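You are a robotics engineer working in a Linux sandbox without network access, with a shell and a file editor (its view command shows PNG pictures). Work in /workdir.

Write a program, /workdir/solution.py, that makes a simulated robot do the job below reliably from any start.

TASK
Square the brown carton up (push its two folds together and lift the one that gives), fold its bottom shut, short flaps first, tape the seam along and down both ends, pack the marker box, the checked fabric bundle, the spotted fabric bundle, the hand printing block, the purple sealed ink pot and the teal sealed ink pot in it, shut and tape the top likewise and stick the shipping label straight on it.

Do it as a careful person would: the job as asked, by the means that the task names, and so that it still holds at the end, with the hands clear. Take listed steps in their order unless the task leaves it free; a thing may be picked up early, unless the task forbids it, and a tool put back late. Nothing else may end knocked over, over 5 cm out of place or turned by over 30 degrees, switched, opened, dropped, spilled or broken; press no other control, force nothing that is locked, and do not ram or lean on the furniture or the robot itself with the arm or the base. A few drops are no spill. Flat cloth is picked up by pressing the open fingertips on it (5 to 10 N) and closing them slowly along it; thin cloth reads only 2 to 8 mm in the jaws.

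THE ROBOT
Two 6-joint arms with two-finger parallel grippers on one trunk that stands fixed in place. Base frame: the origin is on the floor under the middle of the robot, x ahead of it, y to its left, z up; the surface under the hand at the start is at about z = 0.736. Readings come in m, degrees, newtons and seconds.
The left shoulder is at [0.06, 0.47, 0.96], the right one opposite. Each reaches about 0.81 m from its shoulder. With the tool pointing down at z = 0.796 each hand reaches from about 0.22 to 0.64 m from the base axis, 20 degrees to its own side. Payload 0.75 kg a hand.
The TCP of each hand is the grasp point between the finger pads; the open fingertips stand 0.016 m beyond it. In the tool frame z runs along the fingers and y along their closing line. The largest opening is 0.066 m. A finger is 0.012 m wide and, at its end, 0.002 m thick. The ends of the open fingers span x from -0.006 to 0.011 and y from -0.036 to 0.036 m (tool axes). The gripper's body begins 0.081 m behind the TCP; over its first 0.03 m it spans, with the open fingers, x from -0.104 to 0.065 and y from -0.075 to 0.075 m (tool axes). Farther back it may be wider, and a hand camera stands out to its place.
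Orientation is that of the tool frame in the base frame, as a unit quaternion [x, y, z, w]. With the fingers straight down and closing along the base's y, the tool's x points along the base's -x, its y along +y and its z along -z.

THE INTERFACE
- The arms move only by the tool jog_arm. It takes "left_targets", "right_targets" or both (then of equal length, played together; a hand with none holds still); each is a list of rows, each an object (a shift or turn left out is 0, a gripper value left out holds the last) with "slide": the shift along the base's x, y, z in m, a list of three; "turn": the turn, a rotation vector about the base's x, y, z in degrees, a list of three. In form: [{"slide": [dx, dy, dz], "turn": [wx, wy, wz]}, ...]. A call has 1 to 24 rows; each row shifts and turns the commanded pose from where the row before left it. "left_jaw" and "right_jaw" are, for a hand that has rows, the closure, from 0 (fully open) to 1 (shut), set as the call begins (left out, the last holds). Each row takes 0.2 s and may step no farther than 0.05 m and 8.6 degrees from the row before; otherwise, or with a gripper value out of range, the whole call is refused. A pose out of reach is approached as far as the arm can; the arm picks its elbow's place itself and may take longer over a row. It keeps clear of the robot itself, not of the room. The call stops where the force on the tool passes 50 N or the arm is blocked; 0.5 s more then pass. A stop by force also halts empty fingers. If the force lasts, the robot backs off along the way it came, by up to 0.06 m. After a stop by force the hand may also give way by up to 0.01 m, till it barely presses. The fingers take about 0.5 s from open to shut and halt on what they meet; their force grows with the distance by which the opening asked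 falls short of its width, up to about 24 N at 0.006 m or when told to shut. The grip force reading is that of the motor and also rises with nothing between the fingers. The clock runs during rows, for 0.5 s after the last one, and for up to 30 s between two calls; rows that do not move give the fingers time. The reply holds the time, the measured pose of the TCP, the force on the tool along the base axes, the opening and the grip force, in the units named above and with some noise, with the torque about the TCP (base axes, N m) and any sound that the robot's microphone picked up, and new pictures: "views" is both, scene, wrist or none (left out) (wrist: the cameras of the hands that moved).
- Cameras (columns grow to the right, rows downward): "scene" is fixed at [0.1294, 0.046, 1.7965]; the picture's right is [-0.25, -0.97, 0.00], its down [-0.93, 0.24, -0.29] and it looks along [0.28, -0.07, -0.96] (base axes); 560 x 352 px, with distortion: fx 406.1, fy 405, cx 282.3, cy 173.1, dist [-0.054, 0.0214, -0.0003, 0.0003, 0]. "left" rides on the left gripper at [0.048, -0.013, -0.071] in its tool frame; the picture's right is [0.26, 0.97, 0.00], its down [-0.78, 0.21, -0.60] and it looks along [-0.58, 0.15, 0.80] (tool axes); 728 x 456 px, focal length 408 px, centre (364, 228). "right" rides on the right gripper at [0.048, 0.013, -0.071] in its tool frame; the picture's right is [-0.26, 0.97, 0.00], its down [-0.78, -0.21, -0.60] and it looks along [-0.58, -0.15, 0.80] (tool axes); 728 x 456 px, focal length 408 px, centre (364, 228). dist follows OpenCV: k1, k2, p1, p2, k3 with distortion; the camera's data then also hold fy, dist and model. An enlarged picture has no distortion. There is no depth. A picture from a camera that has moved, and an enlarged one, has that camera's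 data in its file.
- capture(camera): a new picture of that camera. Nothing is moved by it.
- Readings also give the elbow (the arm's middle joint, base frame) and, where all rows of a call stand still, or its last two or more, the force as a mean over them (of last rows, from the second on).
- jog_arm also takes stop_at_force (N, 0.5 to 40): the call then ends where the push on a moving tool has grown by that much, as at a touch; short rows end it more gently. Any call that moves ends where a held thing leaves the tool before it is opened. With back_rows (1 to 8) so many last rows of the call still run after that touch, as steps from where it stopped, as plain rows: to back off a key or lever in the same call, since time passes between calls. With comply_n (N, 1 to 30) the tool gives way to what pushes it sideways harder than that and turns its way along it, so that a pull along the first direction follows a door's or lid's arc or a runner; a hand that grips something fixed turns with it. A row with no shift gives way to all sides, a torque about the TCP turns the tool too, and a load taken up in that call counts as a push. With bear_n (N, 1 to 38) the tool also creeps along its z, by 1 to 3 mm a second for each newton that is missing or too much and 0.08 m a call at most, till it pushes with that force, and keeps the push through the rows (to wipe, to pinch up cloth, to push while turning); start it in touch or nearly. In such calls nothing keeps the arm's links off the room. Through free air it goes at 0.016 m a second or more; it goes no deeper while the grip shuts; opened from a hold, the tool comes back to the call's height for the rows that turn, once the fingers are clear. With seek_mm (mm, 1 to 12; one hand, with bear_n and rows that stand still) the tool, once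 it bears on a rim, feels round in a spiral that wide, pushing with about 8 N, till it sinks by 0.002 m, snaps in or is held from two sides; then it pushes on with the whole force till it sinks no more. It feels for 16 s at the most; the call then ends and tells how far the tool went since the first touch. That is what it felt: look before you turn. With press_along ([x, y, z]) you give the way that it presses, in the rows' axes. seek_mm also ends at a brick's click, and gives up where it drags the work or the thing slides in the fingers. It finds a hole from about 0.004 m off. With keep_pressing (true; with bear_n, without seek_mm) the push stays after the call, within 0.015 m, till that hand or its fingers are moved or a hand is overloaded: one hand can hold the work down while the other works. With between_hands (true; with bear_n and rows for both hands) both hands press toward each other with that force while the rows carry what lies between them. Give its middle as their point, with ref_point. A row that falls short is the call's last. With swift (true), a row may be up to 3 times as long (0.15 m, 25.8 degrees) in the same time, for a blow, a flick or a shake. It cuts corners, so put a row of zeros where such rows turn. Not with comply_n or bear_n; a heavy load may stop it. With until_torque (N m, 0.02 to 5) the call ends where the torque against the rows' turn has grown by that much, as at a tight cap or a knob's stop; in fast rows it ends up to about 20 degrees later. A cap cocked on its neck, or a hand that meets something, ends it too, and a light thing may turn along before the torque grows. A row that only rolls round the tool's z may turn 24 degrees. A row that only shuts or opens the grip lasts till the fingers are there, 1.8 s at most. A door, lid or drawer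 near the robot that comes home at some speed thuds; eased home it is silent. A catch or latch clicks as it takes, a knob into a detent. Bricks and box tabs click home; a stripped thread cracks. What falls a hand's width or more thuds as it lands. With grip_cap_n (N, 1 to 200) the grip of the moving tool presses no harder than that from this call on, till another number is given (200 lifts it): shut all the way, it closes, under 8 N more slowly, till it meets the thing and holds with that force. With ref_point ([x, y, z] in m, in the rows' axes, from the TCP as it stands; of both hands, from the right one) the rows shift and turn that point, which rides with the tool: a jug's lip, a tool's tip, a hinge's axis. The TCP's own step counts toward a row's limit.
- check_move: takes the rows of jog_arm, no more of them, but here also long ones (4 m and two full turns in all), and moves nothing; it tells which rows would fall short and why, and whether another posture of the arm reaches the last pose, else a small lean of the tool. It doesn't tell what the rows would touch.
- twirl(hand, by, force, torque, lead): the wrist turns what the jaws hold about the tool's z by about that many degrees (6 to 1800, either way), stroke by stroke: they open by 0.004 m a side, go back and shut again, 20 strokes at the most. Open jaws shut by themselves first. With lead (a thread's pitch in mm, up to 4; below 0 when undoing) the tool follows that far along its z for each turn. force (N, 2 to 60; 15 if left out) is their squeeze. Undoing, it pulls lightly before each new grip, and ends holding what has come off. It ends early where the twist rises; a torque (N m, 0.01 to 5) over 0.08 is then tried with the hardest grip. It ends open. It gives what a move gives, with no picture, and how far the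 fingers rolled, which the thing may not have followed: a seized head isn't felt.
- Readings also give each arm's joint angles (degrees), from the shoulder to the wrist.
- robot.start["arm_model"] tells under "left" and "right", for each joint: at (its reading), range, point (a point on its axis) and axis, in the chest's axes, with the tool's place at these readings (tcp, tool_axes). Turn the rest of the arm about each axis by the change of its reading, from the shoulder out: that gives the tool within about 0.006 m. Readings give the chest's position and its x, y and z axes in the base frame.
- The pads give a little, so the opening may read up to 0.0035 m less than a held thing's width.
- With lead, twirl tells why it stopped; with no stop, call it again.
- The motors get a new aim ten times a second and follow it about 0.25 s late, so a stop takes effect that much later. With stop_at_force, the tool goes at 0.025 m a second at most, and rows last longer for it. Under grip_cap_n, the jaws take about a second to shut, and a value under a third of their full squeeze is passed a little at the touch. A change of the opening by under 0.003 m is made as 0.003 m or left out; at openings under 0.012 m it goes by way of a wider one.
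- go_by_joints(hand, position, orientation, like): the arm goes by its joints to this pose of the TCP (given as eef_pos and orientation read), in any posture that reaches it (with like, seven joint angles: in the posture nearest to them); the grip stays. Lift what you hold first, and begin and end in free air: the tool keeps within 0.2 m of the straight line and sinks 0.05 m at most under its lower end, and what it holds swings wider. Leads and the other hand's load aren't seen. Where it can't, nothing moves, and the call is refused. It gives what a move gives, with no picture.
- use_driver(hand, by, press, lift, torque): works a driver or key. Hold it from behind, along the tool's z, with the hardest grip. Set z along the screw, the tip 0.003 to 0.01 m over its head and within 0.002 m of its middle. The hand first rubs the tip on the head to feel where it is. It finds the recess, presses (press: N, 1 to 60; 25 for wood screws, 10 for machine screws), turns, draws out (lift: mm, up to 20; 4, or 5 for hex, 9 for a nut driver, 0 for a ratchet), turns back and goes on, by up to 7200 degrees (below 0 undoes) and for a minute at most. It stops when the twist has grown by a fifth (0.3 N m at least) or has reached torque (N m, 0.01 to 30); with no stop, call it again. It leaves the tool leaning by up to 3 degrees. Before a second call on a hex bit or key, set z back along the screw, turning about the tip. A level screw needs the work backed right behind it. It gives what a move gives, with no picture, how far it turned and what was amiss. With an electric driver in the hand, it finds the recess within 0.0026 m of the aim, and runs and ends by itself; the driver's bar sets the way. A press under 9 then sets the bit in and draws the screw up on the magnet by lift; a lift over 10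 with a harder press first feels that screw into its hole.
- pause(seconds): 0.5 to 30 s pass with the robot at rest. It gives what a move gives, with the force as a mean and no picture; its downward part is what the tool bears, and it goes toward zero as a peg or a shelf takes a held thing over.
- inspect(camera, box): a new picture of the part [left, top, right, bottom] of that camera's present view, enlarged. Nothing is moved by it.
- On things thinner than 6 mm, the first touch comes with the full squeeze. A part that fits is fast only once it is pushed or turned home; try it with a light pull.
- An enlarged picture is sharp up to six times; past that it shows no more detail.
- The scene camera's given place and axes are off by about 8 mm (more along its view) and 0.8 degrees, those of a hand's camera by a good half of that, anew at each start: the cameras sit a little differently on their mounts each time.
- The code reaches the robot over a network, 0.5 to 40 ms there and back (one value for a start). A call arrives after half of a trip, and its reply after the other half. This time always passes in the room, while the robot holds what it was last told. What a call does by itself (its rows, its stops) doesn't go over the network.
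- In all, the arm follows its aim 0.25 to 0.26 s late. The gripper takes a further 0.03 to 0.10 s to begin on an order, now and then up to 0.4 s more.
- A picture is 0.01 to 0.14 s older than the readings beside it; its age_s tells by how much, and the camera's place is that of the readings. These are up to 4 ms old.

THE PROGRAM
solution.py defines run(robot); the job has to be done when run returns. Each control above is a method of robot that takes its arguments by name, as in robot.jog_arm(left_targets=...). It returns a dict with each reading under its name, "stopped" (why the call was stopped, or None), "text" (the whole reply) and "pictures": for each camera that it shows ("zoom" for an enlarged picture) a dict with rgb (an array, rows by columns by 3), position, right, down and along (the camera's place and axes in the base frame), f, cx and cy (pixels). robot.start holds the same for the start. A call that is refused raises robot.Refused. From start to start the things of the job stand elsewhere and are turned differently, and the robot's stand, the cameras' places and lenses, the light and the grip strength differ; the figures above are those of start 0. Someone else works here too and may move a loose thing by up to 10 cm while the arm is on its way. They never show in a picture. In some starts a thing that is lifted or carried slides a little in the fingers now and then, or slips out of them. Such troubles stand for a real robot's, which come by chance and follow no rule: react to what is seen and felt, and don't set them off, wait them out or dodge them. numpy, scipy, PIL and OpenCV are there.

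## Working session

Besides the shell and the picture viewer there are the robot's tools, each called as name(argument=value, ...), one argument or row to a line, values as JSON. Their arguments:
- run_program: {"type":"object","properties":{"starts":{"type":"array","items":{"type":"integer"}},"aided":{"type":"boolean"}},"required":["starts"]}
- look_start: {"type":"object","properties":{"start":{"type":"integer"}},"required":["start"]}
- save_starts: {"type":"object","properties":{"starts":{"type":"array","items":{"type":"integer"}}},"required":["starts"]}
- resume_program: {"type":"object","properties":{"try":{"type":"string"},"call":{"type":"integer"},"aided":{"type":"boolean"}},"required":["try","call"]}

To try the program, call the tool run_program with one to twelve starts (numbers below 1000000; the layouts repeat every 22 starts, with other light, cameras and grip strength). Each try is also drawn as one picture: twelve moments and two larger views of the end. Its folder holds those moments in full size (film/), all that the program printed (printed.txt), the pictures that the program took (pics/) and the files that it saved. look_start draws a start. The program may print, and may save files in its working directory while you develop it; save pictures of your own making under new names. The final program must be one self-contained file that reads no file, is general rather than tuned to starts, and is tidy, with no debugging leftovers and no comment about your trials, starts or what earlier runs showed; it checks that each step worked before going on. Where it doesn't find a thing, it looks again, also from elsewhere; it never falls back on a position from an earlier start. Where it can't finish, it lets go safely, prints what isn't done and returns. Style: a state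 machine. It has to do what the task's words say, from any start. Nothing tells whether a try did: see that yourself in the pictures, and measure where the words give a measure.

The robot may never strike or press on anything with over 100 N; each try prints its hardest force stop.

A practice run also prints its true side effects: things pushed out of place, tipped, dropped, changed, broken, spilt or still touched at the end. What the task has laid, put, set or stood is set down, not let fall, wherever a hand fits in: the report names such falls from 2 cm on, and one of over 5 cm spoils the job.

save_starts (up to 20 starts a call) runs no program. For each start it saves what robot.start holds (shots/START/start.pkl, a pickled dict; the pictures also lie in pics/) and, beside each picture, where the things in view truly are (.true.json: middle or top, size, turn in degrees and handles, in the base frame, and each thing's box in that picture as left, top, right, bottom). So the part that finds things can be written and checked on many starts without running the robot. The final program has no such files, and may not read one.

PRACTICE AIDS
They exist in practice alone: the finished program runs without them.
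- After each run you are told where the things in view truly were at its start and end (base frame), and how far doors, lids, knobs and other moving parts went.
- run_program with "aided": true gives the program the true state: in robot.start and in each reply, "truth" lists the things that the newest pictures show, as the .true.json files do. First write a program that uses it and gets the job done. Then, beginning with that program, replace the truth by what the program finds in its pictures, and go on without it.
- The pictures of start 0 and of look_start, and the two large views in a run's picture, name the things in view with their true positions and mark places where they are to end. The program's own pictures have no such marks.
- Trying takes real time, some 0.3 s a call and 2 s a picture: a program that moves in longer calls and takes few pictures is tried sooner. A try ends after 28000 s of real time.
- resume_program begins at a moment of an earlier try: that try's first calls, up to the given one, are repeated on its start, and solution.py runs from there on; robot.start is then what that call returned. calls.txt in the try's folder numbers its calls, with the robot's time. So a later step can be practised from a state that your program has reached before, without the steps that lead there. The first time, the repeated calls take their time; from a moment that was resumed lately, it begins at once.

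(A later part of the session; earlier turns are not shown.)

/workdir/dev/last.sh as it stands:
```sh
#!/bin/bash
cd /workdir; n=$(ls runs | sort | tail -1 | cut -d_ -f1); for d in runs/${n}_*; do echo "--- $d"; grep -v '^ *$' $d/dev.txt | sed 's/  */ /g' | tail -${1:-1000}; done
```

```bash
cd /workdir; dev/last.sh 6
```

```text
--- runs/098_start0
 card 0.64 table 0.010 178 seen [ 0.414 -0.056] 52 th 90/89 err [-3. -0. 1.] -0.1 t90 
== 178 take_gun t=253 k=0.72
 tape g scene [2. 2.] 0 hand [ 2. -2.] -3 sh 0.79
189 STOPPED stopped in row 5 (right hand): the force on the tool passed its limit at 50 N (the readings are from
take_gun: stopped in row 5 (right hand): the force on the tool passed its limit at 50 N (the readings are from after the stop); the commanded pose is now the measured one
end 190
--- runs/098_start11
 card 0.98 table 0.003 92 seen [0.585 0.162] 29 th 2/40 err [ 1. 20. -38.] 1.1 t19 
== 93 stand_up t=118 k=1.25
 cc [ 2.8 7.1 -1.6]
99 STOPPED stopped in row 4 (right hand): the force on the tool passed its limit at 51 N (the readings are from
stand_up: stopped in row 4 (right hand): the force on the tool passed its limit at 51 N (the readings are from after the stop); the commanded pose is now the measured one
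end 100
--- runs/098_start13
 card 0.91 table 0.009 166 seen [ 0.465 -0.083] 50 th 90/89 err [ 5. 3. -0.] 0.6 t90 bb22
 card 0.75 table 0.007 178 seen [ 0.455 -0.094] 50 th 90/89 err [5. 3. 1.] 0.4 t90 
== 178 take_gun t=248 k=0.66
 tape g scene [-8. -3.] 1 hand [-17. 1.] 8 sh 0.50
take_gun: the tape gun has been moved
end 189
--- runs/098_start17
 card 0.82 table 0.047 125 seen [ 0.387 -0.141] -2 th 86/89 err [ 0. 2. -7.] 0.7 t90 
 card 0.82 table 0.040 130 seen [ 0.388 -0.138] -3 th 82/86 err [ 1. 3. -6.] 0.1 t90 bb3
 card 0.82 table 0.042 135 seen [ 0.388 -0.137] -3 th 83/85 err [ 0. 0. -6.] 0.0 t90 bb4
push_square: the carton does not stay square
 bb4
end 136
--- runs/098_start18
 card 0.86 table 0.060 122 seen [ 0.39 -0.082] -2 th 75/77 err [ 1. -1. -1.] 2.0 t90 bb3
 card 0.85 table 0.065 127 seen [ 0.39 -0.083] -2 th 76/77 err [ 1. -1. -1.] 1.6 t90 bb3
 card 0.84 table 0.068 132 seen [ 0.391 -0.086] -2 th 77/78 err [ 1. 0. -1.] 1.9 t90 bb4
push_square: the carton does not stay square
 bb4
end 133
--- runs/098_start3
 card 0.80 table 0.053 117 seen [ 0.387 -0.059] -2 th 93/94 err [ 0. -2. -1.] 1.1 t90 
 card 0.80 table 0.062 122 seen [ 0.388 -0.033] -1 th 75/76 err [ 1. -3. -0.] 1.8 t90 bb3
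 card 0.79 table 0.069 127 seen [ 0.386 -0.035] -1 th 77/79 err [ 0. -1. -0.] 0.7 t90 bb4
 card 0.81 table 0.045 132 seen [ 0.384 -0.066] -2 th 100/101 err [ 0. 0. -0.] 1.0 t90 
push_square: the carton does not stay square
end 133
--- runs/098_start4
 card 0.86 table 0.031 121 seen [ 0.387 -0.04 ] -3 th 83/84 err [-2. 0. -2.] 0.9 t90 bb3
 card 0.85 table 0.035 126 seen [ 0.387 -0.041] -3 th 83/84 err [-2. 1. -2.] 1.0 t90 bb4
 card 0.85 table 0.038 131 seen [ 0.388 -0.04 ] -3 th 84/85 err [-2. 0. -2.] 0.8 t90 bb4
push_square: the carton does not stay square
 bb4
end 132
--- runs/098_start6
 card 0.79 table 0.057 124 seen [ 0.385 -0.076] -3 th 83/84 err [-4. 3. -5.] 0.7 t90 
 card 0.76 table 0.066 129 seen [ 0.385 -0.081] -3 th 87/88 err [-4. 2. -5.] 0.6 t90 bb3
 card 0.76 table 0.075 134 seen [ 0.385 -0.08 ] -4 th 86/87 err [-4. 3. -4.] 0.4 t90 bb4
push_square: the carton does not stay square
 bb4
end 135
```

```bash
cd /workdir && ls && wc src/*.py && ls dev && cat src/10_geometry.py src/20_rig.py
```

```text
__pycache__
cal
dev
montage.py
pics
runs
shots
solution.py
src
src_081
src_097
src_old
start0
tmp
  225  1100  7524 src/10_geometry.py
  326  1677 15029 src/20_rig.py
  164  1091  9159 src/30_calibration.py
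  124   762  6259 src/40_sight.py
   76   567  4326 src/45_things.py
  160  1044  7583 src/50_carton.py
  830  4176 41586 src/60_job.py
 1905 10417 91466 total
ana.py
arg.py
b0.py
b1.py
b2.py
b3.py
b4.py
b5.py
b6.py
b7.py
base.py
c1.py
c2.py
col.py
cv.py
dry.py
e1.py
e2.py
e3.py
e4.py
e5.py
ed.py
explore.py
f0.py
f1.py
f2.py
f3.py
fine.py
fit.py
forces.py
from.sh
g1.py
g2.py
g3.py
gun.py
hooks.py
jobhooks.py
k1.py
l1.py
l2.py
last.sh
lay.py
lib.py
m1.py
mk.sh
moved.sh
p1.py
pick_poses.py
q1.py
q2.py
q3.py
q4.py
rl.py
s1.py
s2.py
s3.py
s4.py
s5.py
sfm.py
sheet.sh
slots.py
sq.py
t.py
t0.py
t1.py
t2.py
t3.py
t4.py
t5.py
tr.py
u1.py
u2.py
x.py
"""Erect, pack, tape and label a carton with two arms."""

import itertools
import math
from collections import Counter, namedtuple
from functools import cached_property

import cv2
import numpy as np
from scipy import optimize, sparse
from scipy.spatial.transform import Rotation


class Trouble(Exception):
    """A step did not work."""


# ---------------------------------------------------------------- geometry
# Lengths are in metres and angles in degrees.

X, Y, UP = np.eye(3)


def vec(*values):
    return np.array(values, float)


def norm(v):
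    return float(np.linalg.norm(v))


def unit(v):
    return np.asarray(v, float) / norm(v)


def sin(angle):
    return math.sin(math.radians(angle))


def cos(angle):
    return math.cos(math.radians(angle))


def atan2(y, x):
    return math.degrees(math.atan2(y, x))


def wrap(angle, period=360.0):
    return (angle + period / 2) % period - period / 2


def heading(angle):
    return vec(cos(angle), sin(angle), 0)


def bearing(v):
    return atan2(v[1], v[0])


def level(v):
    return vec(v[0], v[1], 0)


def rot(axis, angle):
    x, y, z = unit(axis)
    cross = np.array([[0, -z, y], [z, 0, -x], [-y, x, 0]])
    return np.eye(3) + sin(angle) * cross + (1 - cos(angle)) * cross @ cross


def turned(turn):
    return Rotation.from_rotvec(turn, degrees=True).as_matrix()


def turn_of(axes):
    return Rotation.from_matrix(axes).as_rotvec(degrees=True)


def frame(z, y):
    """Axes with the given z, and a y as near to the given one as may be."""
    z = unit(z)
    y = unit(y - z * (y @ z))
    return np.column_stack([np.cross(y, z), y, z])


def pitched(direction, tilt):
    """Tool axes that lean from straight down toward a level direction, with the jaws closing across it."""
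    return frame(direction * sin(tilt) - UP * cos(tilt), np.cross(UP, direction))


class Pose(namedtuple("Pose", "p R")):
    """A place and a set of axes."""

    @property
    def yaw(self):
        return bearing(self.R[:, 0])

    def at(self, *local):
        return self.p + self.R @ vec(*local)

    def points(self, local):
        return self.p + np.asarray(local) @ self.R.T

    def local(self, points):
        return (np.asarray(points) - self.p) @ self.R

    def then(self, other):
        return Pose(self.p + self.R @ other.p, self.R @ other.R)

    def inverse(self):
        return Pose(-self.R.T @ self.p, self.R.T)

    def moved(self, shift):
        return Pose(self.p + shift, self.R)

    def swung(self, point, axis, angle):
        R = rot(axis, angle)
        return Pose(point + R @ (self.p - point), R @ self.R)

    def toward(self, other, share):
        return Pose(self.p + share * (other.p - self.p), turned(share * turn_of(other.R @ self.R.T)) @ self.R)


def placed(x, y, z, yaw):
    return Pose(vec(x, y, z), rot(UP, yaw))


TIP, RAIL = vec(0.0025, 0, 0.016), vec(0, 0, -0.086)
WIDE, SHUT = 0.066, 0.0
WAYS = np.array([heading(angle) * cos(rise) + UP * sin(rise) for angle in range(0, 360, 5) for rise in (0, 35)] + [UP])


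def tip_at(point, axes, aside=0.0):
    """The tool pose that brings the fingers' end to a place; `aside` picks a point on their closing line."""
    return Pose(point - axes @ (TIP + aside * Y), axes)


def hand_points(opening):
    """Points all over a hand's surface, in its tool frame."""
    points = []
    for side, back in itertools.product((1, -1), np.linspace(0, 0.09, 10)):
        wide, thick = np.interp(back, [0, 0.065], [0.006, 0.027]), np.interp(back, [0, 0.06], [0.002, 0.027])
        points += [(TIP[0] + x, side * (opening / 2 + y), back) for x in (-wide, 0, wide) for y in (0, thick)]
    points += itertools.product((-0.018, 0.018), np.linspace(-0.075, 0.075, 11), (0.09, 0.114))
    for x, back in ((0.04, 0.086), (0.064, 0.086), (0.064, 0.108), (-0.05, 0.11), (-0.078, 0.11), (-0.106, 0.112), (-0.115, 0.133)):
        points += [(x, y, back) for y in (-0.024, 0, 0.024)]
    return np.array(points) * vec(1, 1, -1) + TIP * UP


def clearance(points, pieces):
    """About how far the points keep from the nearest of some convex pieces that stand on the table."""
    extents = points @ WAYS.T
    return float(min((extents - (piece @ WAYS.T).max(0)).max(1).min() for piece in pieces))


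# -------------------------------------------------------------- kinematics
# Joint vectors leave out the fixed third joint. `side` is 1 for the left arm and -1 for the right.

JOINT_RANGE = np.array([[-175, 175], [-104, 70], [2, 178], [-175, 175], [-105, 126], [-175, 175]], float)
UPPER_ARM, FOREARM, HAND = vec(0.06, 0, 0.3), 0.3, 0.1997


def shoulder(side):
    return vec(0.06, 0.47 * side, 0.96)


def linkage(side, q):
    """The tool pose, and each joint's axis and a point on it."""
    waist = rot(UP, -side * q[0])
    upper = waist @ rot(Y, q[1])
    fore = upper @ rot(Y, q[2])
    rolled = fore @ rot(UP, -side * q[3])
    tool = rolled @ rot(Y, q[4]) @ rot(UP, -side * q[5])
    elbow = shoulder(side) + upper @ UPPER_ARM
    wrist = elbow + fore[:, 2] * FOREARM
    axes = np.array([-side * UP, waist[:, 1], waist[:, 1], -side * fore[:, 2], rolled[:, 1], -side * tool[:, 2]])
    points = np.array([shoulder(side), shoulder(side), elbow, wrist, wrist, wrist])
    return Pose(wrist + tool[:, 2] * HAND, tool), axes, points


def tool_pose(side, q):
    return linkage(side, q)[0]


def joints_for(side, pose, near=None):
    """Joint angles for a tool pose, and how far they stay inside their ranges (negative out of reach)."""
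    d = pose.at(0, 0, -HAND) - shoulder(side)
    a, b = norm(UPPER_ARM), FOREARM
    c = min(max(norm(d), 0.02), a + b - 1e-6)
    crank = atan2(UPPER_ARM[0], UPPER_ARM[2])
    lift = atan2(norm(d[:2]), d[2]) - math.degrees(math.acos((a * a + c * c - b * b) / (2 * a * c))) - crank
    bend = 180 - math.degrees(math.acos((a * a + b * b - c * c) / (2 * a * b))) + crank
    W = (rot(UP, bearing(d)) @ rot(Y, lift + bend)).T @ pose.R
    q = vec(-side * bearing(d), lift, bend, -side * atan2(W[1, 2], W[0, 2]),
            atan2(norm(W[:2, 2]), W[2, 2]), -side * atan2(W[2, 1], -W[2, 0]))
    if near is not None:
        flipped = q * vec(1, 1, 1, 1, -1, 1) + vec(0, 0, 0, 180, 0, 180)
        q = min((near + wrap(option - near) for option in (q, flipped)), key=lambda o: np.abs(o - near).sum())
    margin = min((q - JOINT_RANGE[:, 0]).min(), (JOINT_RANGE[:, 1] - q).min())
    return q, float(min(margin, 1000 * (a + b - norm(d))))


def posture(side, pose, bend=1):
    """Joint angles for a tool pose, with the wrist bent down (1) or up (-1)."""
    q = joints_for(side, pose)[0]
    if bend < 0:
        q = wrap(q * vec(1, 1, 1, 1, -1, 1) + vec(0, 0, 0, 180, 0, 180))
    return q


def ease(q):
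    """How far a posture stays from the joints' ends, from a stretched elbow and from a straight wrist."""
    return float(min((q - JOINT_RANGE[:, 0]).min() - 8, (JOINT_RANGE[:, 1] - q).min() - 8, q[2] - 42, abs(q[4]) - 12))


def weight_torques(side, q):
    """The torques (N m) with which the arm's own weight loads its joints."""
    tool, axes, points = linkage(side, q)
    base, elbow, wrist = points[1:4]
    masses = ((1, 0.8, base + 0.63 * (elbow - base)), (2, 0.33, elbow + 0.37 * (wrist - elbow)),
              (3, 0.42, elbow + 0.83 * (wrist - elbow)), (4, 0.12, tool.at(0, 0, -0.153)),
              (5, 0.55, tool.at(-0.012, 0, -0.1)))
    torques = np.zeros(6)
    for joint, mass, centre in masses:
        torques[:joint + 1] += (np.cross(centre - points, -9.81 * mass * UP) * axes).sum(1)[:joint + 1]
    return torques


# ----------------------------------------------------------------- cameras

# Colours are log(red / green) and log(blue / green), less the same of the table's top.
PALETTE = {"table": (0, 0), "grey": (0.13, 0.1), "card": (0.34, -0.2), "tape": (0.55, -0.8), "red": (1.1, 0),
           "blue": (-0.47, 0.58), "teal": (-0.5, 0.16), "purple": (0.38, 0.62), "pink": (0.42, 0.25),
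           "green": (-0.3, -0.3), "lilac": (0.22, 0.35)}


class View:
    """A picture, the pose of its camera (axes: right, down, along) and how the table looks to that camera."""

    def __init__(self, picture, pose, tint=None):
        self.rgb, self.pose, self.tint = picture["rgb"], pose, tint
        self.f = vec(picture["f"], picture.get("fy") or picture["f"])
        self.centre = vec(picture["cx"], picture["cy"]) - 0.5
        self.dist = picture.get("dist")

    def project(self, points):
        d = self.pose.local(points)
        xy = d[..., :2] / np.maximum(d[..., 2:], 1e-3)
        if self.dist is not None:
            r2 = (xy ** 2).sum(-1, keepdims=True)
            xy = xy * (1 + r2 * (self.dist[0] + r2 * self.dist[1]))
        return self.centre + self.f * xy

    def rays(self, pixels):
        xy = (np.asarray(pixels, float) - self.centre) / self.f
        if self.dist is not None:
            r2 = (xy ** 2).sum(-1, keepdims=True)
            xy = xy / (1 + r2 * (self.dist[0] + r2 * self.dist[1]))
        return np.concatenate([xy, np.ones_like(xy[..., :1])], -1) @ self.pose.R.T

    def at_height(self, pixels, z):
        rays = self.rays(pixels)
        return self.pose.p + rays * ((z - self.pose.p[2]) / rays[..., 2:])

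    def shows(self, pixels, border=2):
        rows, columns = self.rgb.shape[:2]
        return ((pixels >= border) & (pixels <= vec(columns, rows) - 1 - border)).all(-1)

    @cached_property
    def shades(self):
        """Each pixel's two colour numbers and its log brightness."""
        red, green, blue = cv2.split(np.log(cv2.GaussianBlur(np.float32(self.rgb), (0, 0), 0.8) + 4))
        return np.dstack([red - green, blue - green, green])

    @cached_property
    def colours(self):
        shades = self.shades - self.tint
        nearest = np.argmin([((shades[..., :2] - colour) ** 2).sum(-1) for colour in PALETTE.values()], axis=0)
        colours = {name: nearest == index for index, name in enumerate(PALETTE)}
        colours["table"] &= shades[..., 2] > -0.8
        paper = np.uint8(colours["grey"] & (shades[..., 2] > 0))
        colours["white"] = cv2.morphologyEx(paper, cv2.MORPH_CLOSE, np.ones((7, 7), np.uint8)) > 0
        return colours

    def painted(self, *names):
        return np.any([self.colours[name] for name in names], axis=0)

    def evidence(self, colours):
        return np.float32(self.painted(*colours)) - np.float32(self.painted("table"))


def stated_pose(picture):
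    u, _, vt = np.linalg.svd(np.column_stack([picture["right"], picture["down"], picture["along"]]))
    return Pose(np.array(picture["position"], float), u @ vt)


def scene_camera(stated, error):
    return Pose(stated.p + error[:3], turned(error[3:]) @ stated.R)


def hand_camera(side, q, stated, error):
    """Where a hand's camera truly is; `error` holds the joints' zero errors and the shift and turn of its mount."""
    on_tool = tool_pose(side, q).inverse().then(stated)
    return tool_pose(side, q + error[:6]).then(Pose(on_tool.p + error[6:9], turned(error[9:]) @ on_tool.R))


# -------------------------------------------------------------------- arms

class Arm:
    """One arm: its readings, corrected to true poses, and what it has been told."""

    SAG = vec(0, 0.22, -0.17, 0, 0, 0), vec(0, 0.146, 0.162, 0.69, 0.16, 0.66)
    FRICTION = vec(0.1, 0.2, 0.16, 0.1, 0.2, 0.19), vec(0, 0.083, 0.079, 0.2, 0.064, 0)
    STIFFNESS = vec(73, 220, 260, 57, 100, 9.5)

    def __init__(self, name, side):
        self.name, self.side = name, side
        self.error = np.zeros(12)
        self.push_point, self.jaw = TIP, WIDE
        self.reading = self.read_q = self.opening = self.tint = self.table = None
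        self.aim = self.goal_q = self.push = self.twist = self.trim = self.strain = self.driven = None

    def read(self, reply):
        name = self.name
        self.reading = Pose(np.array(reply[name + "_eef_pos"], float),
                            Rotation.from_quat(reply[name + "_orientation"]).as_matrix())
        coarse = np.delete(reply[name + "_joint angles"], 2)
        fine = joints_for(self.side, self.reading, coarse)[0]
        self.read_q = fine if abs(coarse[4]) > 8 else np.r_[fine[:3], coarse[3:]]
        self.opening = reply[name + "_opening"]

    @property
    def q(self):
        return self.read_q + self.error[:6]

    @property
    def pose(self):
        return tool_pose(self.side, self.q)

    @property
    def goal(self):
        return tool_pose(self.side, self.goal_q)

    @property
    def holds(self):
        return self.jaw == SHUT and self.opening > 0.0012

    def rest(self):
        """Take note that the robot now aims at the pose where the arm stands."""
        self.aim, self.goal_q = self.reading, self.q
        self.strain = np.zeros(6)
        self.relax()

    def relax(self, push=(0, 0, 0)):
        """From the next move on, press with nothing but the given force."""
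        self.push, self.twist, self.trim, self.driven = vec(*push), np.zeros(3), np.zeros(6), np.zeros(6)

    def correct(self, gain):
        """Trim the aim by what the joints now miss their goal."""
        miss = self.goal_q - self.q
        wanting = np.abs(miss) > vec(0.06, 0.08, 0.08, 0.25, 0.2, 0.4)
        self.trim = np.clip(self.trim + gain * miss * wanting, -3, 3)
        self.driven = np.where(wanting, np.sign(miss), self.driven)

    def levers(self, q):
        tool, axes, points = linkage(self.side, q)
        return np.cross(axes, tool.at(*self.push_point) - points)

    def lag(self):
        return self.goal.at(*self.push_point) - self.pose.at(*self.push_point)

    def give(self, direction):
        """How far the hand yields along a direction for each newton."""
        return float(((self.levers(self.goal_q) @ direction) ** 2 / self.STIFFNESS).sum())

    def aims(self, track):
        """The poses to command so that the joints follow a track in spite of sag, friction and the push wanted."""
        torques = self.levers(track[-1]) @ self.push + linkage(self.side, track[-1])[1] @ self.twist
        strains = np.linspace(self.strain, self.trim + np.degrees(torques / self.STIFFNESS), len(track) + 1)
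        aims = []
        for q, strain in zip(track, strains[1:]):
            self.driven = np.clip(self.driven + (q - self.goal_q) / 0.1, -1, 1)
            self.goal_q, self.strain = q, strain
            load = weight_torques(self.side, q)
            lead = (self.FRICTION[0] + self.FRICTION[1] * np.abs(load)) * self.driven - self.SAG[0] - self.SAG[1] * load
            aims.append(tool_pose(self.side, q - self.error[:6] + lead + strain))
        return aims

    def row_to(self, aim):
        row = {"slide": (aim.p - self.aim.p).tolist(), "turn": turn_of(aim.R @ self.aim.R.T).tolist()}
        self.aim = aim
        return row


def steps_between(a, b, slide, turn):
    return math.ceil(max(norm(b.p - a.p) / slide, norm(turn_of(b.R @ a.R.T)) / turn, 1e-9))


def subdivided(paths, slide, turn):
    """Paths of equal length, given from their starts, in steps that are small enough and keep time."""
    steps = {arm: [] for arm in paths}
    for leg in range(1, len(next(iter(paths.values())))):
        count = max(steps_between(path[leg - 1], path[leg], slide, turn) for path in paths.values())
        for arm, path in paths.items():
            steps[arm] += [path[leg - 1].toward(path[leg], step / count) for step in range(1, count + 1)]
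    return steps


def evened(tracks, most=7):
    """Joint tracks of equal length, given from their starts, with more steps where a joint would turn fast."""
    jumps = np.max([np.abs(np.diff(track, axis=0)).max(1) for track in tracks.values()], axis=0)
    return {arm: [q for a, b, jump in zip(track, track[1:], jumps) for q in np.linspace(a, b, int(jump / most) + 2)[1:]]
            for arm, track in tracks.items()}


class Rig:
    """The robot, moved and seen in true coordinates."""

    ROW_TIME, MAX_ROWS, MAX_SLIDE, MAX_TURN = 0.2, 24, 0.049, 8.5

    def __init__(self, robot):
        self.robot = robot
        self.left, self.right = self.arms = Arm("left", 1), Arm("right", -1)
        self.scene_error, self.scene_tint = np.zeros(6), None
        self.scene_picture = robot.start["pictures"]["scene"]
        self.reply, self.sounds = None, Counter()
        self.note(robot.start)
        for arm in self.arms:
            arm.rest()

    def note(self, reply):
        self.sounds.update((reply.get("heard") or "").split(", "))
        if "left_eef_pos" in reply:
            self.reply = reply
            for arm in self.arms:
                arm.read(reply)

    def call(self, control, **arguments):
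        try:
            reply = getattr(self.robot, control)(**arguments)
        except self.robot.Refused as refusal:
            raise Trouble(f"{control} was refused: {refusal}") from refusal
        self.note(reply)
        return reply

    def drive(self, arms, control, **arguments):
        """A call that moves arms. Where it is cut short, they are left aiming at where they stand."""
        try:
            reply = self.call(control, **arguments)
            if reply["stopped"] or "out of reach" in reply["text"]:
                raise Trouble(reply["stopped"] or "a pose was out of reach")
        except Trouble:
            for arm in arms:
                arm.rest()
            raise

    def go_by_joints(self, arm, q):
        """Go to a posture through free air; afterwards the robot's aim is known exactly."""
        arm.aim = arm.aims([q])[0]
        self.drive([arm], "go_by_joints", hand=arm.name, position=arm.aim.p.tolist(), like=np.insert(q, 2, 0).tolist(),
                   orientation=Rotation.from_matrix(arm.aim.R).as_quat().tolist())

    def cross(self, arm, track, **options):
        """Play a joint track in free air; where the wrist passes through straight, only going by joints works."""
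        track = np.vstack([arm.goal_q, track])
        bend = track[:, 4] * np.sign(track[-1, 4])
        if bend.min() < 0:
            before = max(np.flatnonzero(bend < -12), default=0)
            after = min(np.flatnonzero(bend > 12), default=len(track) - 1)
            self.play({arm: track[:before + 1]}, **options)
            self.go_by_joints(arm, track[after])
            track = track[after:]
        self.play({arm: track}, **options)

    def play(self, tracks, jaws=None, **options):
        """Play joint tracks of equal length, a row for each entry; `jaws` gives openings."""
        for arm in tracks.keys() & (jaws or {}):
            arm.jaw, options[arm.name + "_jaw"] = jaws[arm], 1 - jaws[arm] / WIDE
        aims = subdivided({arm: [arm.aim] + arm.aims(track) for arm, track in tracks.items()},
                          self.MAX_SLIDE, self.MAX_TURN)
        length = len(next(iter(aims.values())))
        for part in np.array_split(np.arange(length), math.ceil(length / self.MAX_ROWS)):
            rows = {arm.name + "_targets": [arm.row_to(aims[arm][i]) for i in part] for arm in tracks}
            self.drive(tracks, "jog_arm", **rows, **options)

    def pace(self, speed):
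        """The shift and the turn of a row at a speed."""
        return speed * self.ROW_TIME, float(np.clip(speed * self.ROW_TIME * 230, 2, 7))

    def move(self, paths, speed=0.15, **options):
        """Take each hand straight to a pose, or through a list of poses; all hands keep step."""
        paths = {arm: [arm.goal] + ([path] if isinstance(path, Pose) else list(path)) for arm, path in paths.items()}
        tracks = {arm: [arm.goal_q] for arm in paths}
        for arm, poses in subdivided(paths, *self.pace(speed)).items():
            for pose in poses:
                q, margin = joints_for(arm.side, pose, tracks[arm][-1])
                if margin < 0:
                    raise Trouble(f"the {arm.name} hand cannot reach {np.round(pose.p, 2)}")
                tracks[arm].append(q)
        self.play(evened(tracks), **options)

    def swing(self, postures, speed=0.2, **options):
        """Take each arm to a posture by even turns of its joints."""
        rows = 1
        for arm, q in postures.items():
            if (q < JOINT_RANGE[:, 0]).any() or (q > JOINT_RANGE[:, 1]).any() or q[2] < 20:
                raise Trouble(f"the {arm.name} arm cannot take the posture {np.round(q)}")
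            if q[4] * arm.goal_q[4] < 0:
                straight = arm.goal_q + (q - arm.goal_q) * arm.goal_q[4] / (arm.goal_q[4] - q[4])
                bent = vec(0, 0, 0, 0, math.copysign(12, q[4]), 0)
                self.swing({arm: straight - bent}, speed, **options)
                self.go_by_joints(arm, straight + bent)
            way = {arm: [tool_pose(arm.side, q) for q in np.linspace(arm.goal_q, q, 3)]}
            rows = max(rows, len(subdivided(way, *self.pace(speed))[arm]), math.ceil(np.abs(q - arm.goal_q).max() / 8))
        self.play({arm: np.linspace(arm.goal_q, q, rows + 1)[1:] for arm, q in postures.items()}, **options)

    def hold(self, *arms, rows=1, **options):
        self.play({arm: [arm.goal_q] * rows for arm in arms}, **options)

    def grip(self, openings, **options):
        self.hold(*openings, rows=3, jaws=openings, **options)

    def settle(self, *arms, within=0.0012, tries=3, gain=0.85):
        """Trim the aim of hands that stand in free air until they are where they were sent."""
        for _ in range(tries):
            off = [arm for arm in arms if norm(arm.lag()) > within]
            if not off:
                return
            for arm in off:
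                arm.correct(gain)
            self.hold(*off)

    def view_of(self, picture, arm=None):
        stated = stated_pose(picture)
        if arm is None:
            return View(picture, scene_camera(stated, self.scene_error), self.scene_tint)
        return View(picture, hand_camera(arm.side, arm.read_q, stated, arm.error), arm.tint)

    def look(self, arm):
        return self.view_of(self.call("capture", camera=arm.name)["pictures"][arm.name], arm)

    def enlarge(self, centre, radius):
        """The scene camera's picture of what lies within a radius of a point, as the robot gives it."""
        whole = self.view_of(self.scene_picture)
        size = vec(*whole.rgb.shape[1::-1])
        half = np.minimum(whole.f[0] * radius / norm(centre - whole.pose.p) * size / size[1], size / 2)
        middle = np.clip(whole.project(centre), half, size - half)
        box = [int(round(v)) for v in (*(middle - half), *(middle + half))]
        return self.call("inspect", camera="scene", box=box)["pictures"]["zoom"]

    def overlook(self, centre, radius):
        return self.view_of(self.enlarge(centre, radius))
```

```bash
cd /workdir && sed -n 1,330p src/60_job.py
```

```text
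# ----------------------------------------------------------------- the job

def raised(side, q, height):
    """The posture with the wrist that much higher, drawn in if need be, and with its joints unchanged."""
    wrist = linkage(side, q)[2][3] + height * UP - shoulder(side)
    surplus = max(norm(level(wrist)) - math.sqrt(0.575 ** 2 - wrist[2] ** 2), 0)
    return np.r_[posture(side, tool_pose(side, q).moved(height * UP - surplus * unit(level(wrist))))[:3], q[3:]]


class Job:
    """A state machine: each state is a method that does one step, checks it and returns the next state."""

    def __init__(self, robot):
        self.rig = Rig(robot)
        self.left, self.right = self.rig.arms
        self.goods, self.gun, self.label = goods(), tape_gun(), shipping_label()
        self.table = TABLE
        self.edge = self.carton = self.crease_site = self.folding_sites = self.taping_sites = None
        self.gun_in_hand = self.gun_rest = self.pick = self.slant = None
        self.crease_strength = 1.25
        self.tries = Counter()

    def run(self):
        state = self.get_ready
        while state:
            state = self.step(state)

    def step(self, state):
        try:
            return state()
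        except Trouble as trouble:
            print(f"{state.__name__}: {trouble}")
            self.tries[state.__name__] += 1
            return self.remedy(state) if self.tries[state.__name__] < 4 else None

    def remedy(self, state):
        if state in (self.take_good, self.stow_good):
            return self.leave_good

    # ---- looking

    def park(self, *arms):
        for arm in arms:
            arm.relax()
        self.rig.swing({arm: PARKED for arm in arms})

    def rise(self, arm, height=0.23):
        """Raise a hand's fingertips straight up to a height above the table."""
        arm.relax()
        rise = self.table + height - arm.goal.at(*TIP)[2]
        if rise > 0:
            steps = np.linspace(0, rise, int(rise / 0.015) + 2)[1:]
            self.rig.play({arm: [raised(arm.side, arm.goal_q, step) for step in steps]})

    def withdraw(self, *arms):
        """Let go, back away and park, one hand after the other."""
        for arm in arms:
            arm.relax()
            if np.abs(arm.goal_q - PARKED).max() > 5:
                self.rig.grip({arm: min(arm.opening + 0.016, WIDE)}, grip_cap_n=200)
                clear = arm.goal.moved(0.01 * UP - 0.04 * arm.goal.R[:, 2])
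                if ease(joints_for(arm.side, clear, arm.goal_q)[0]) > -6:
                    self.rig.move({arm: clear}, speed=0.05)
                self.rise(arm, 0.32)
                self.park(arm)
            self.rig.go_by_joints(arm, PARKED)

    def views_of_table(self, arm, near):
        """One view after another: from above, then from a free hand in other postures."""
        if near:
            yield self.rig.overlook(near.p, 0.2)
        for y in (0.35, 0, 0.6, -0.35):
            yield self.rig.overlook(vec(0.48, y * arm.side, self.table), 0.26)
        for q in SURVEY[[13, 4, 12, 6]]:
            self.rig.swing({arm: q})
            view = self.rig.look(arm)
            self.park(arm)
            yield view

    def find(self, thing, arm, height=0.0):
        for view in self.views_of_table(arm, thing.pose):
            pose = thing.search(view, arm.table + height)
            if pose:
                middle = pose.at(*(thing.low + thing.high) / 2)
                close = self.rig.overlook(middle, 0.07 + norm(thing.high - thing.low) / 2)
                thing.pose = thing.refine([view, close], pose)
                return
        raise Trouble(f"the {thing.name} is not to be seen")

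    @staticmethod
    def confirm(thing, view, within=0.012):
        """Make sure, with a hand about to take a thing, that it still lies where it was seen."""
        pose = thing.refine([view], thing.pose)
        if share(view, thing.colours, outline(view, thing.at(pose))) < 0.2 or norm(pose.p - thing.pose.p) > within:
            raise Trouble(f"the {thing.name} has been moved")

    def confirm_carton(self, folds=OPEN_FLAPS):
        """The same for the carton, however it stands or lies."""
        middle = self.carton.middle
        view = self.rig.overlook(middle, 0.25)

        def pieces(x, y, yaw):
            return self.carton._replace(pose=self.carton.pose.swung(middle, UP, yaw).moved(vec(x, y, 0))).pieces(folds)

        x, y, yaw = fit([view], CARD, pieces, (0, 0, 0), (0.01, 0.01, 4), stiffness=100)
        if math.hypot(x, y) > 0.009 or abs(yaw) > 4:
            raise Trouble("the carton has been moved")

    def check_carton(self, view, pieces):
        region = outline(view, pieces)
        bare = cv2.erode(np.uint8(view.painted("table")), np.ones((7, 7), np.uint8))
        if share(view, CARD, region) < 0.3 or bare[region > 0].mean() > 0.03:
            raise Trouble("the carton is not as it should be")

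    def see_flat_carton(self):
        view = self.rig.overlook(vec(0.45, 0, self.table), 0.4)
        spots = blobs(view, ("card",), self.table, 0.35)
        if not len(spots):
            raise Trouble("the carton is not to be seen")
        x, y, yaw = fit([view], ("card",), lambda *place: flat_carton(*place, self.table), (*spots[0, :2], 0), (0.03, 0.03, 12))
        self.carton = Carton(lying(x, y, self.table, yaw, 2), 2, False)
        self.check_carton(view, self.carton.pieces())
        return view

    def see_lying_carton(self, middle, *corner):
        def carton(x, y, yaw, corner=90):
            return Carton(lying(x, y, self.table, yaw, max(corner, 2)), max(corner, 2), self.carton.upright)

        view = self.rig.overlook(middle, 0.28)
        self.carton = carton(*fit([view], CARD, lambda *numbers: carton(*numbers).pieces(),
                                  (*middle[:2], 0, *corner), (0.02, 0.02, 6, 8)[:3 + len(corner)]))
        self.check_carton(view, self.carton.pieces())

    def see_carton(self, folds=OPEN_FLAPS, sheared=False):
        """Find the standing carton near where it was."""
        def carton(x, y, yaw, corner=90):
            return Carton(placed(x, y, self.table, yaw), corner, self.carton.upright)

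        view, count = self.rig.overlook(self.carton.middle, 0.23), 3 + sheared
        if sheared:
            self.carton = max(map(self.carton.sheared, range(15, 100, 5)),
                              key=lambda option: np.vdot(view.evidence(CARD), outline(view, option.pieces(folds))))
        guess, steps = (*self.carton.pose.p[:2], self.carton.pose.yaw, self.carton.corner), (0.012, 0.012, 5, 6)
        self.carton = carton(*fit([view], CARD, lambda *numbers: carton(*numbers).pieces(folds), guess[:count], steps[:count]))
        self.check_carton(view, self.carton.pieces(folds))
        return view

    # ---- getting ready

    def get_ready(self):
        rig = self.rig
        for arm in rig.arms:
            rig.go_by_joints(arm, PARKED)
        hand_views = calibrate(rig)
        view = self.see_flat_carton()
        guess = (*self.carton.middle[:2], bearing(-self.carton.pose.R[:, 2]), TABLE)
        self.table = fit([view] + hand_views[6:12] + hand_views[20:26], ("card",), flat_carton, guess, (0.004, 0.004, 1, 0.006))[3] + 0.002
        self.left.table = self.right.table = self.table
        self.edge = table_edge(view, self.table)
        return self.take_stock

    def take_stock(self):
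        """Find all things, and choose where the carton is to stand."""
        for thing in self.goods:
            self.find(thing, self.left)
        self.find(self.gun, self.right, GUN_HEIGHT)
        self.find(self.label, self.right, LABEL_HEIGHT)
        edge = self.edge.at(0, -self.edge.p[1] - 0.08, 0)[0]
        ahead = np.clip(edge + 0.12, 0.41, 0.45) - shoulder(-1)[0]
        self.taping_sites = []
        for reach in (0.548, 0.575):
            aside = min(math.sqrt(reach ** 2 - ahead ** 2), 0.43)
            self.taping_sites.append(placed(*(shoulder(-1)[:2] + (ahead, aside)), self.table, atan2(aside, ahead)))

        def room(y):
            crease = vec(0.45, y, self.table + BOARD)
            folds = crease + np.array(list(itertools.product(np.linspace(-0.14, 0.14, 15), (-2 * HALF_WIDE, 2 * HALF_LONG), [0])))
            return min(self.room(folds), self.room_at_folds(crease, 0), 0.03) - 0.01 * abs(y + 0.05)

        self.crease_site = vec(0.45, max(np.arange(-0.15, 0.03, 0.005), key=room), BOARD)
        ahead = np.clip(edge + 0.1, 0.385, 0.42)
        self.folding_sites = [placed(ahead, min(self.crease_site[1], -0.045), self.table, -4),
                              placed(ahead, 0.6 * (ahead - 0.385), self.table, 2)]
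        return self.line_up

    def room(self, points, but=None):
        """How far some points keep from the loose things on the table."""
        return clearance(points, [piece for thing in (*self.goods, self.gun) if thing is not but for piece in thing.at(thing.pose)])

    def room_at_folds(self, crease, yaw):
        return self.room(np.vstack([pose.points(hand_points(WIDE)) for pose in straddle(crease, yaw, 2, 0.008)]))

    # ---- opening the carton

    def feel_table(self, poses):
        """Lower the outer fingertips onto the table and note its height for each hand."""
        for depth in np.arange(0.003, 0.02, 0.0025):
            self.rig.move({arm: pose.moved(-depth * UP) for arm, pose in poses.items()}, speed=0.02)
            for arm in poses:
                arm.table = arm.pose.at(*arm.push_point)[2]
            poses = {arm: pose for arm, pose in poses.items() if arm.lag()[2] > -0.004}
            if not poses:
                break
        felt = [arm.table for arm in self.rig.arms]
        if poses or np.abs(np.subtract(felt, self.table)).max() > 0.0075:
            self.left.table = self.right.table = self.table
            raise Trouble("the fingers did not come down on the table")
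        self.table = np.mean(felt)

    def at_folds(self, crease, yaw, corner=2, gap=0.0):
        return {arm: pose.moved(arm.table * UP) for arm, pose in zip(self.rig.arms, straddle(crease, yaw, corner, gap))}

    def squeeze(self, stations, force, seat=0, speed=0.06):
        """Push the folds together, and toward the crease that the carton rests on, while the hands go through
        stations (crease, yaw, corner); gives their distance."""
        arms, poses = self.rig.arms, [self.at_folds(*station) for station in stations]
        crease, yaw = stations[-1][:2]
        for arm in arms:
            down_the_wall = unit(crease + arm.table * UP - poses[-1][arm].at(*arm.push_point))
            arm.push = seat * down_the_wall - arm.side * force * heading(yaw + 90)
        self.rig.move({arm: [pose[arm] for pose in poses] for arm in arms}, speed=speed)
        return norm(np.subtract(*(arm.pose.at(*arm.push_point) for arm in arms)))

    def line_up(self):
        """Take the flat carton between the hands, where they have room, and slide it straight before the robot."""
        rig, arms, site = self.rig, self.rig.arms, self.crease_site
        self.see_flat_carton()
        yaw = bearing(-self.carton.pose.R[:, 2])
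        crease = level(self.carton.middle) - (HALF_LONG - HALF_WIDE) * heading(yaw + 90) + BOARD * UP

        def room(along):
            places = (crease + along * heading(yaw), yaw), (site + along * X, 0)
            return min(0.012, *(self.room_at_folds(p + self.table * UP, turn) for p, turn in places)) - 0.02 * abs(along)

        along = max(np.arange(-0.1, 0.041, 0.01), key=room)
        crease, end = crease + along * heading(yaw), site + along * X
        for arm in arms:
            arm.push_point = TIP + arm.side * WIDE / 2 * Y
        over = self.at_folds(crease + 0.1 * UP, yaw, gap=0.008)
        rig.swing({arm: posture(arm.side, pose) for arm, pose in over.items()}, jaws=dict.fromkeys(arms, WIDE))
        rig.settle(*arms, within=0.002)
        self.confirm_carton()
        rig.move(self.at_folds(crease + 0.01 * UP, yaw, gap=0.008), speed=0.06)
        rig.settle(*arms)
        self.feel_table({arm: pose.moved((arm.table - pose.at(*arm.push_point)[2]) * UP) for arm, pose in over.items()})
        rig.move(self.at_folds(crease + 0.001 * UP, yaw, gap=0.008), speed=0.02)
        rig.move(self.at_folds(crease, yaw), speed=0.02)
        self.squeeze([(crease, yaw)], 4)
        span = self.squeeze([(crease + (end - crease) * done, yaw * (1 - done)) for done in np.linspace(0.2, 1, 5)], 4, speed=0.03)
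        if abs(span - 2 * (HALF_LONG + HALF_WIDE)) > 0.009:
            raise Trouble("the carton is not between the hands")
        for arm in arms:
            arm.relax()
        for place in (end, site):
            rig.move(self.at_folds(place, 0, gap=0.005), speed=0.04)
        return self.square_up

    def square_up(self):
        """Push the two folds together, lift them until the carton is past square, and lay it down again."""
        rig, arms = self.rig, self.rig.arms

        def squeeze(corners, force, seat=0):
            return self.squeeze([(self.crease_site, 0, corner) for corner in corners], force, seat)

        rig.settle(*arms)
        flat = [squeeze([2], force) for force in (0, 6, 13, 19)][-1]
        for corner, force in ((5, 19), (7, 19), (10, 19), (14, 16), (18, 13)):
            squeeze([corner], force)
        if flat - squeeze([22], 10) < 0.003:
            squeeze([14, 7, 2], 5)
            raise Trouble("the folds do not give")
        squeeze([30, 38], 5, 5)
        squeeze([50, 62, 75], 2, 8)
        squeeze(range(78, 124, 9), 2, 8)
        if all(arm.lag() @ unit(arm.push) > -0.008 for arm in arms):
            squeeze(range(120, 49, -14), 1, 8)
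        for arm in arms:
            arm.relax()
        rig.move({arm: [arm.goal.moved(vec(0, 0.02 * arm.side, 0)), arm.goal.moved(vec(0, 0.06 * arm.side, 0.025))] for arm in arms}, speed=0.05)
        rig.move({arm: arm.goal.moved(0.13 * UP) for arm in arms})
        self.park(*arms)
        self.see_lying_carton(self.crease_site + vec(0, 0.05, self.table + 0.05), 33)
        return self.stand_up

    def stand_up(self):
        """Take the lying carton by the upper flap of its near end and stand it on its far end."""
        rig, right = self.rig, self.right
        square = self.carton.sheared(90)
        pinch = square.back_pinch(-28)
        pinch = pinch.moved((square.back_pinch(0).p[2] - pinch.p[2]) * UP)
        before = pinch.moved(-0.055 * pinch.R[:, 2])
        rig.swing({right: posture(-1, before.moved(0.1 * UP), -1)}, jaws={right: 0.056})
        rig.move({right: before})
        self.confirm_carton()
        rig.move({right: pinch}, speed=0.08)
        rig.grip({right: SHUT})
        self.check_pinch(right)
        rig.move({right: square.back_pinch(-18)}, speed=0.05)
        site = self.folding_sites[self.carton.upright]
        site = site.moved((right.table - site.p[2]) * UP)
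        rig.cross(right, standing_track(right.goal_q, self.carton, site))
        rig.settle(right)
        self.carton = square._replace(pose=site)
        rig.move({right: [self.carton.back_pinch(0).moved(height * UP) for height in (0.008, -0.002)]}, speed=0.03)
        self.check_pinch(right)
        self.see_carton(sheared=not self.carton.upright)
        return self.let_go if self.carton.upright else self.push_square

    @staticmethod
    def check_pinch(arm):
        if not 0.0012 < arm.opening < 0.008:
            raise Trouble(f"the {arm.name} hand does not hold the flap")

    # ---- folding the flaps

    def bend(self, stroke, folds, brace=None):
        """Fold a flap with the force that its crease takes, while the other hand braces the carton against it."""
        arm = stroke.arm
        for fold in folds:
            outward, force = stroke.flap.outward(fold), stroke.force(fold) * self.crease_strength
            arm.push_point, arm.push = TIP + stroke.aside * Y, -force * outward
            goals, ways = {arm: stroke.pose(fold)}, {arm: -outward}
            if brace:
                brace.push_point, brace.push = brace.goal.local(stroke.point(fold)), force * level(outward)
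                goals[brace], ways[brace] = brace.goal, level(outward)
            self.rig.move(goals, speed=0.04)
            lack = sum(hand.lag() @ way for hand, way in ways.items()) / sum((hand.give(way) for hand, way in ways.items()), 0.001)
            self.crease_strength = np.clip(self.crease_strength + 0.6 * lack / stroke.force(max(fold, 20)), 0.55, 1.7)
```

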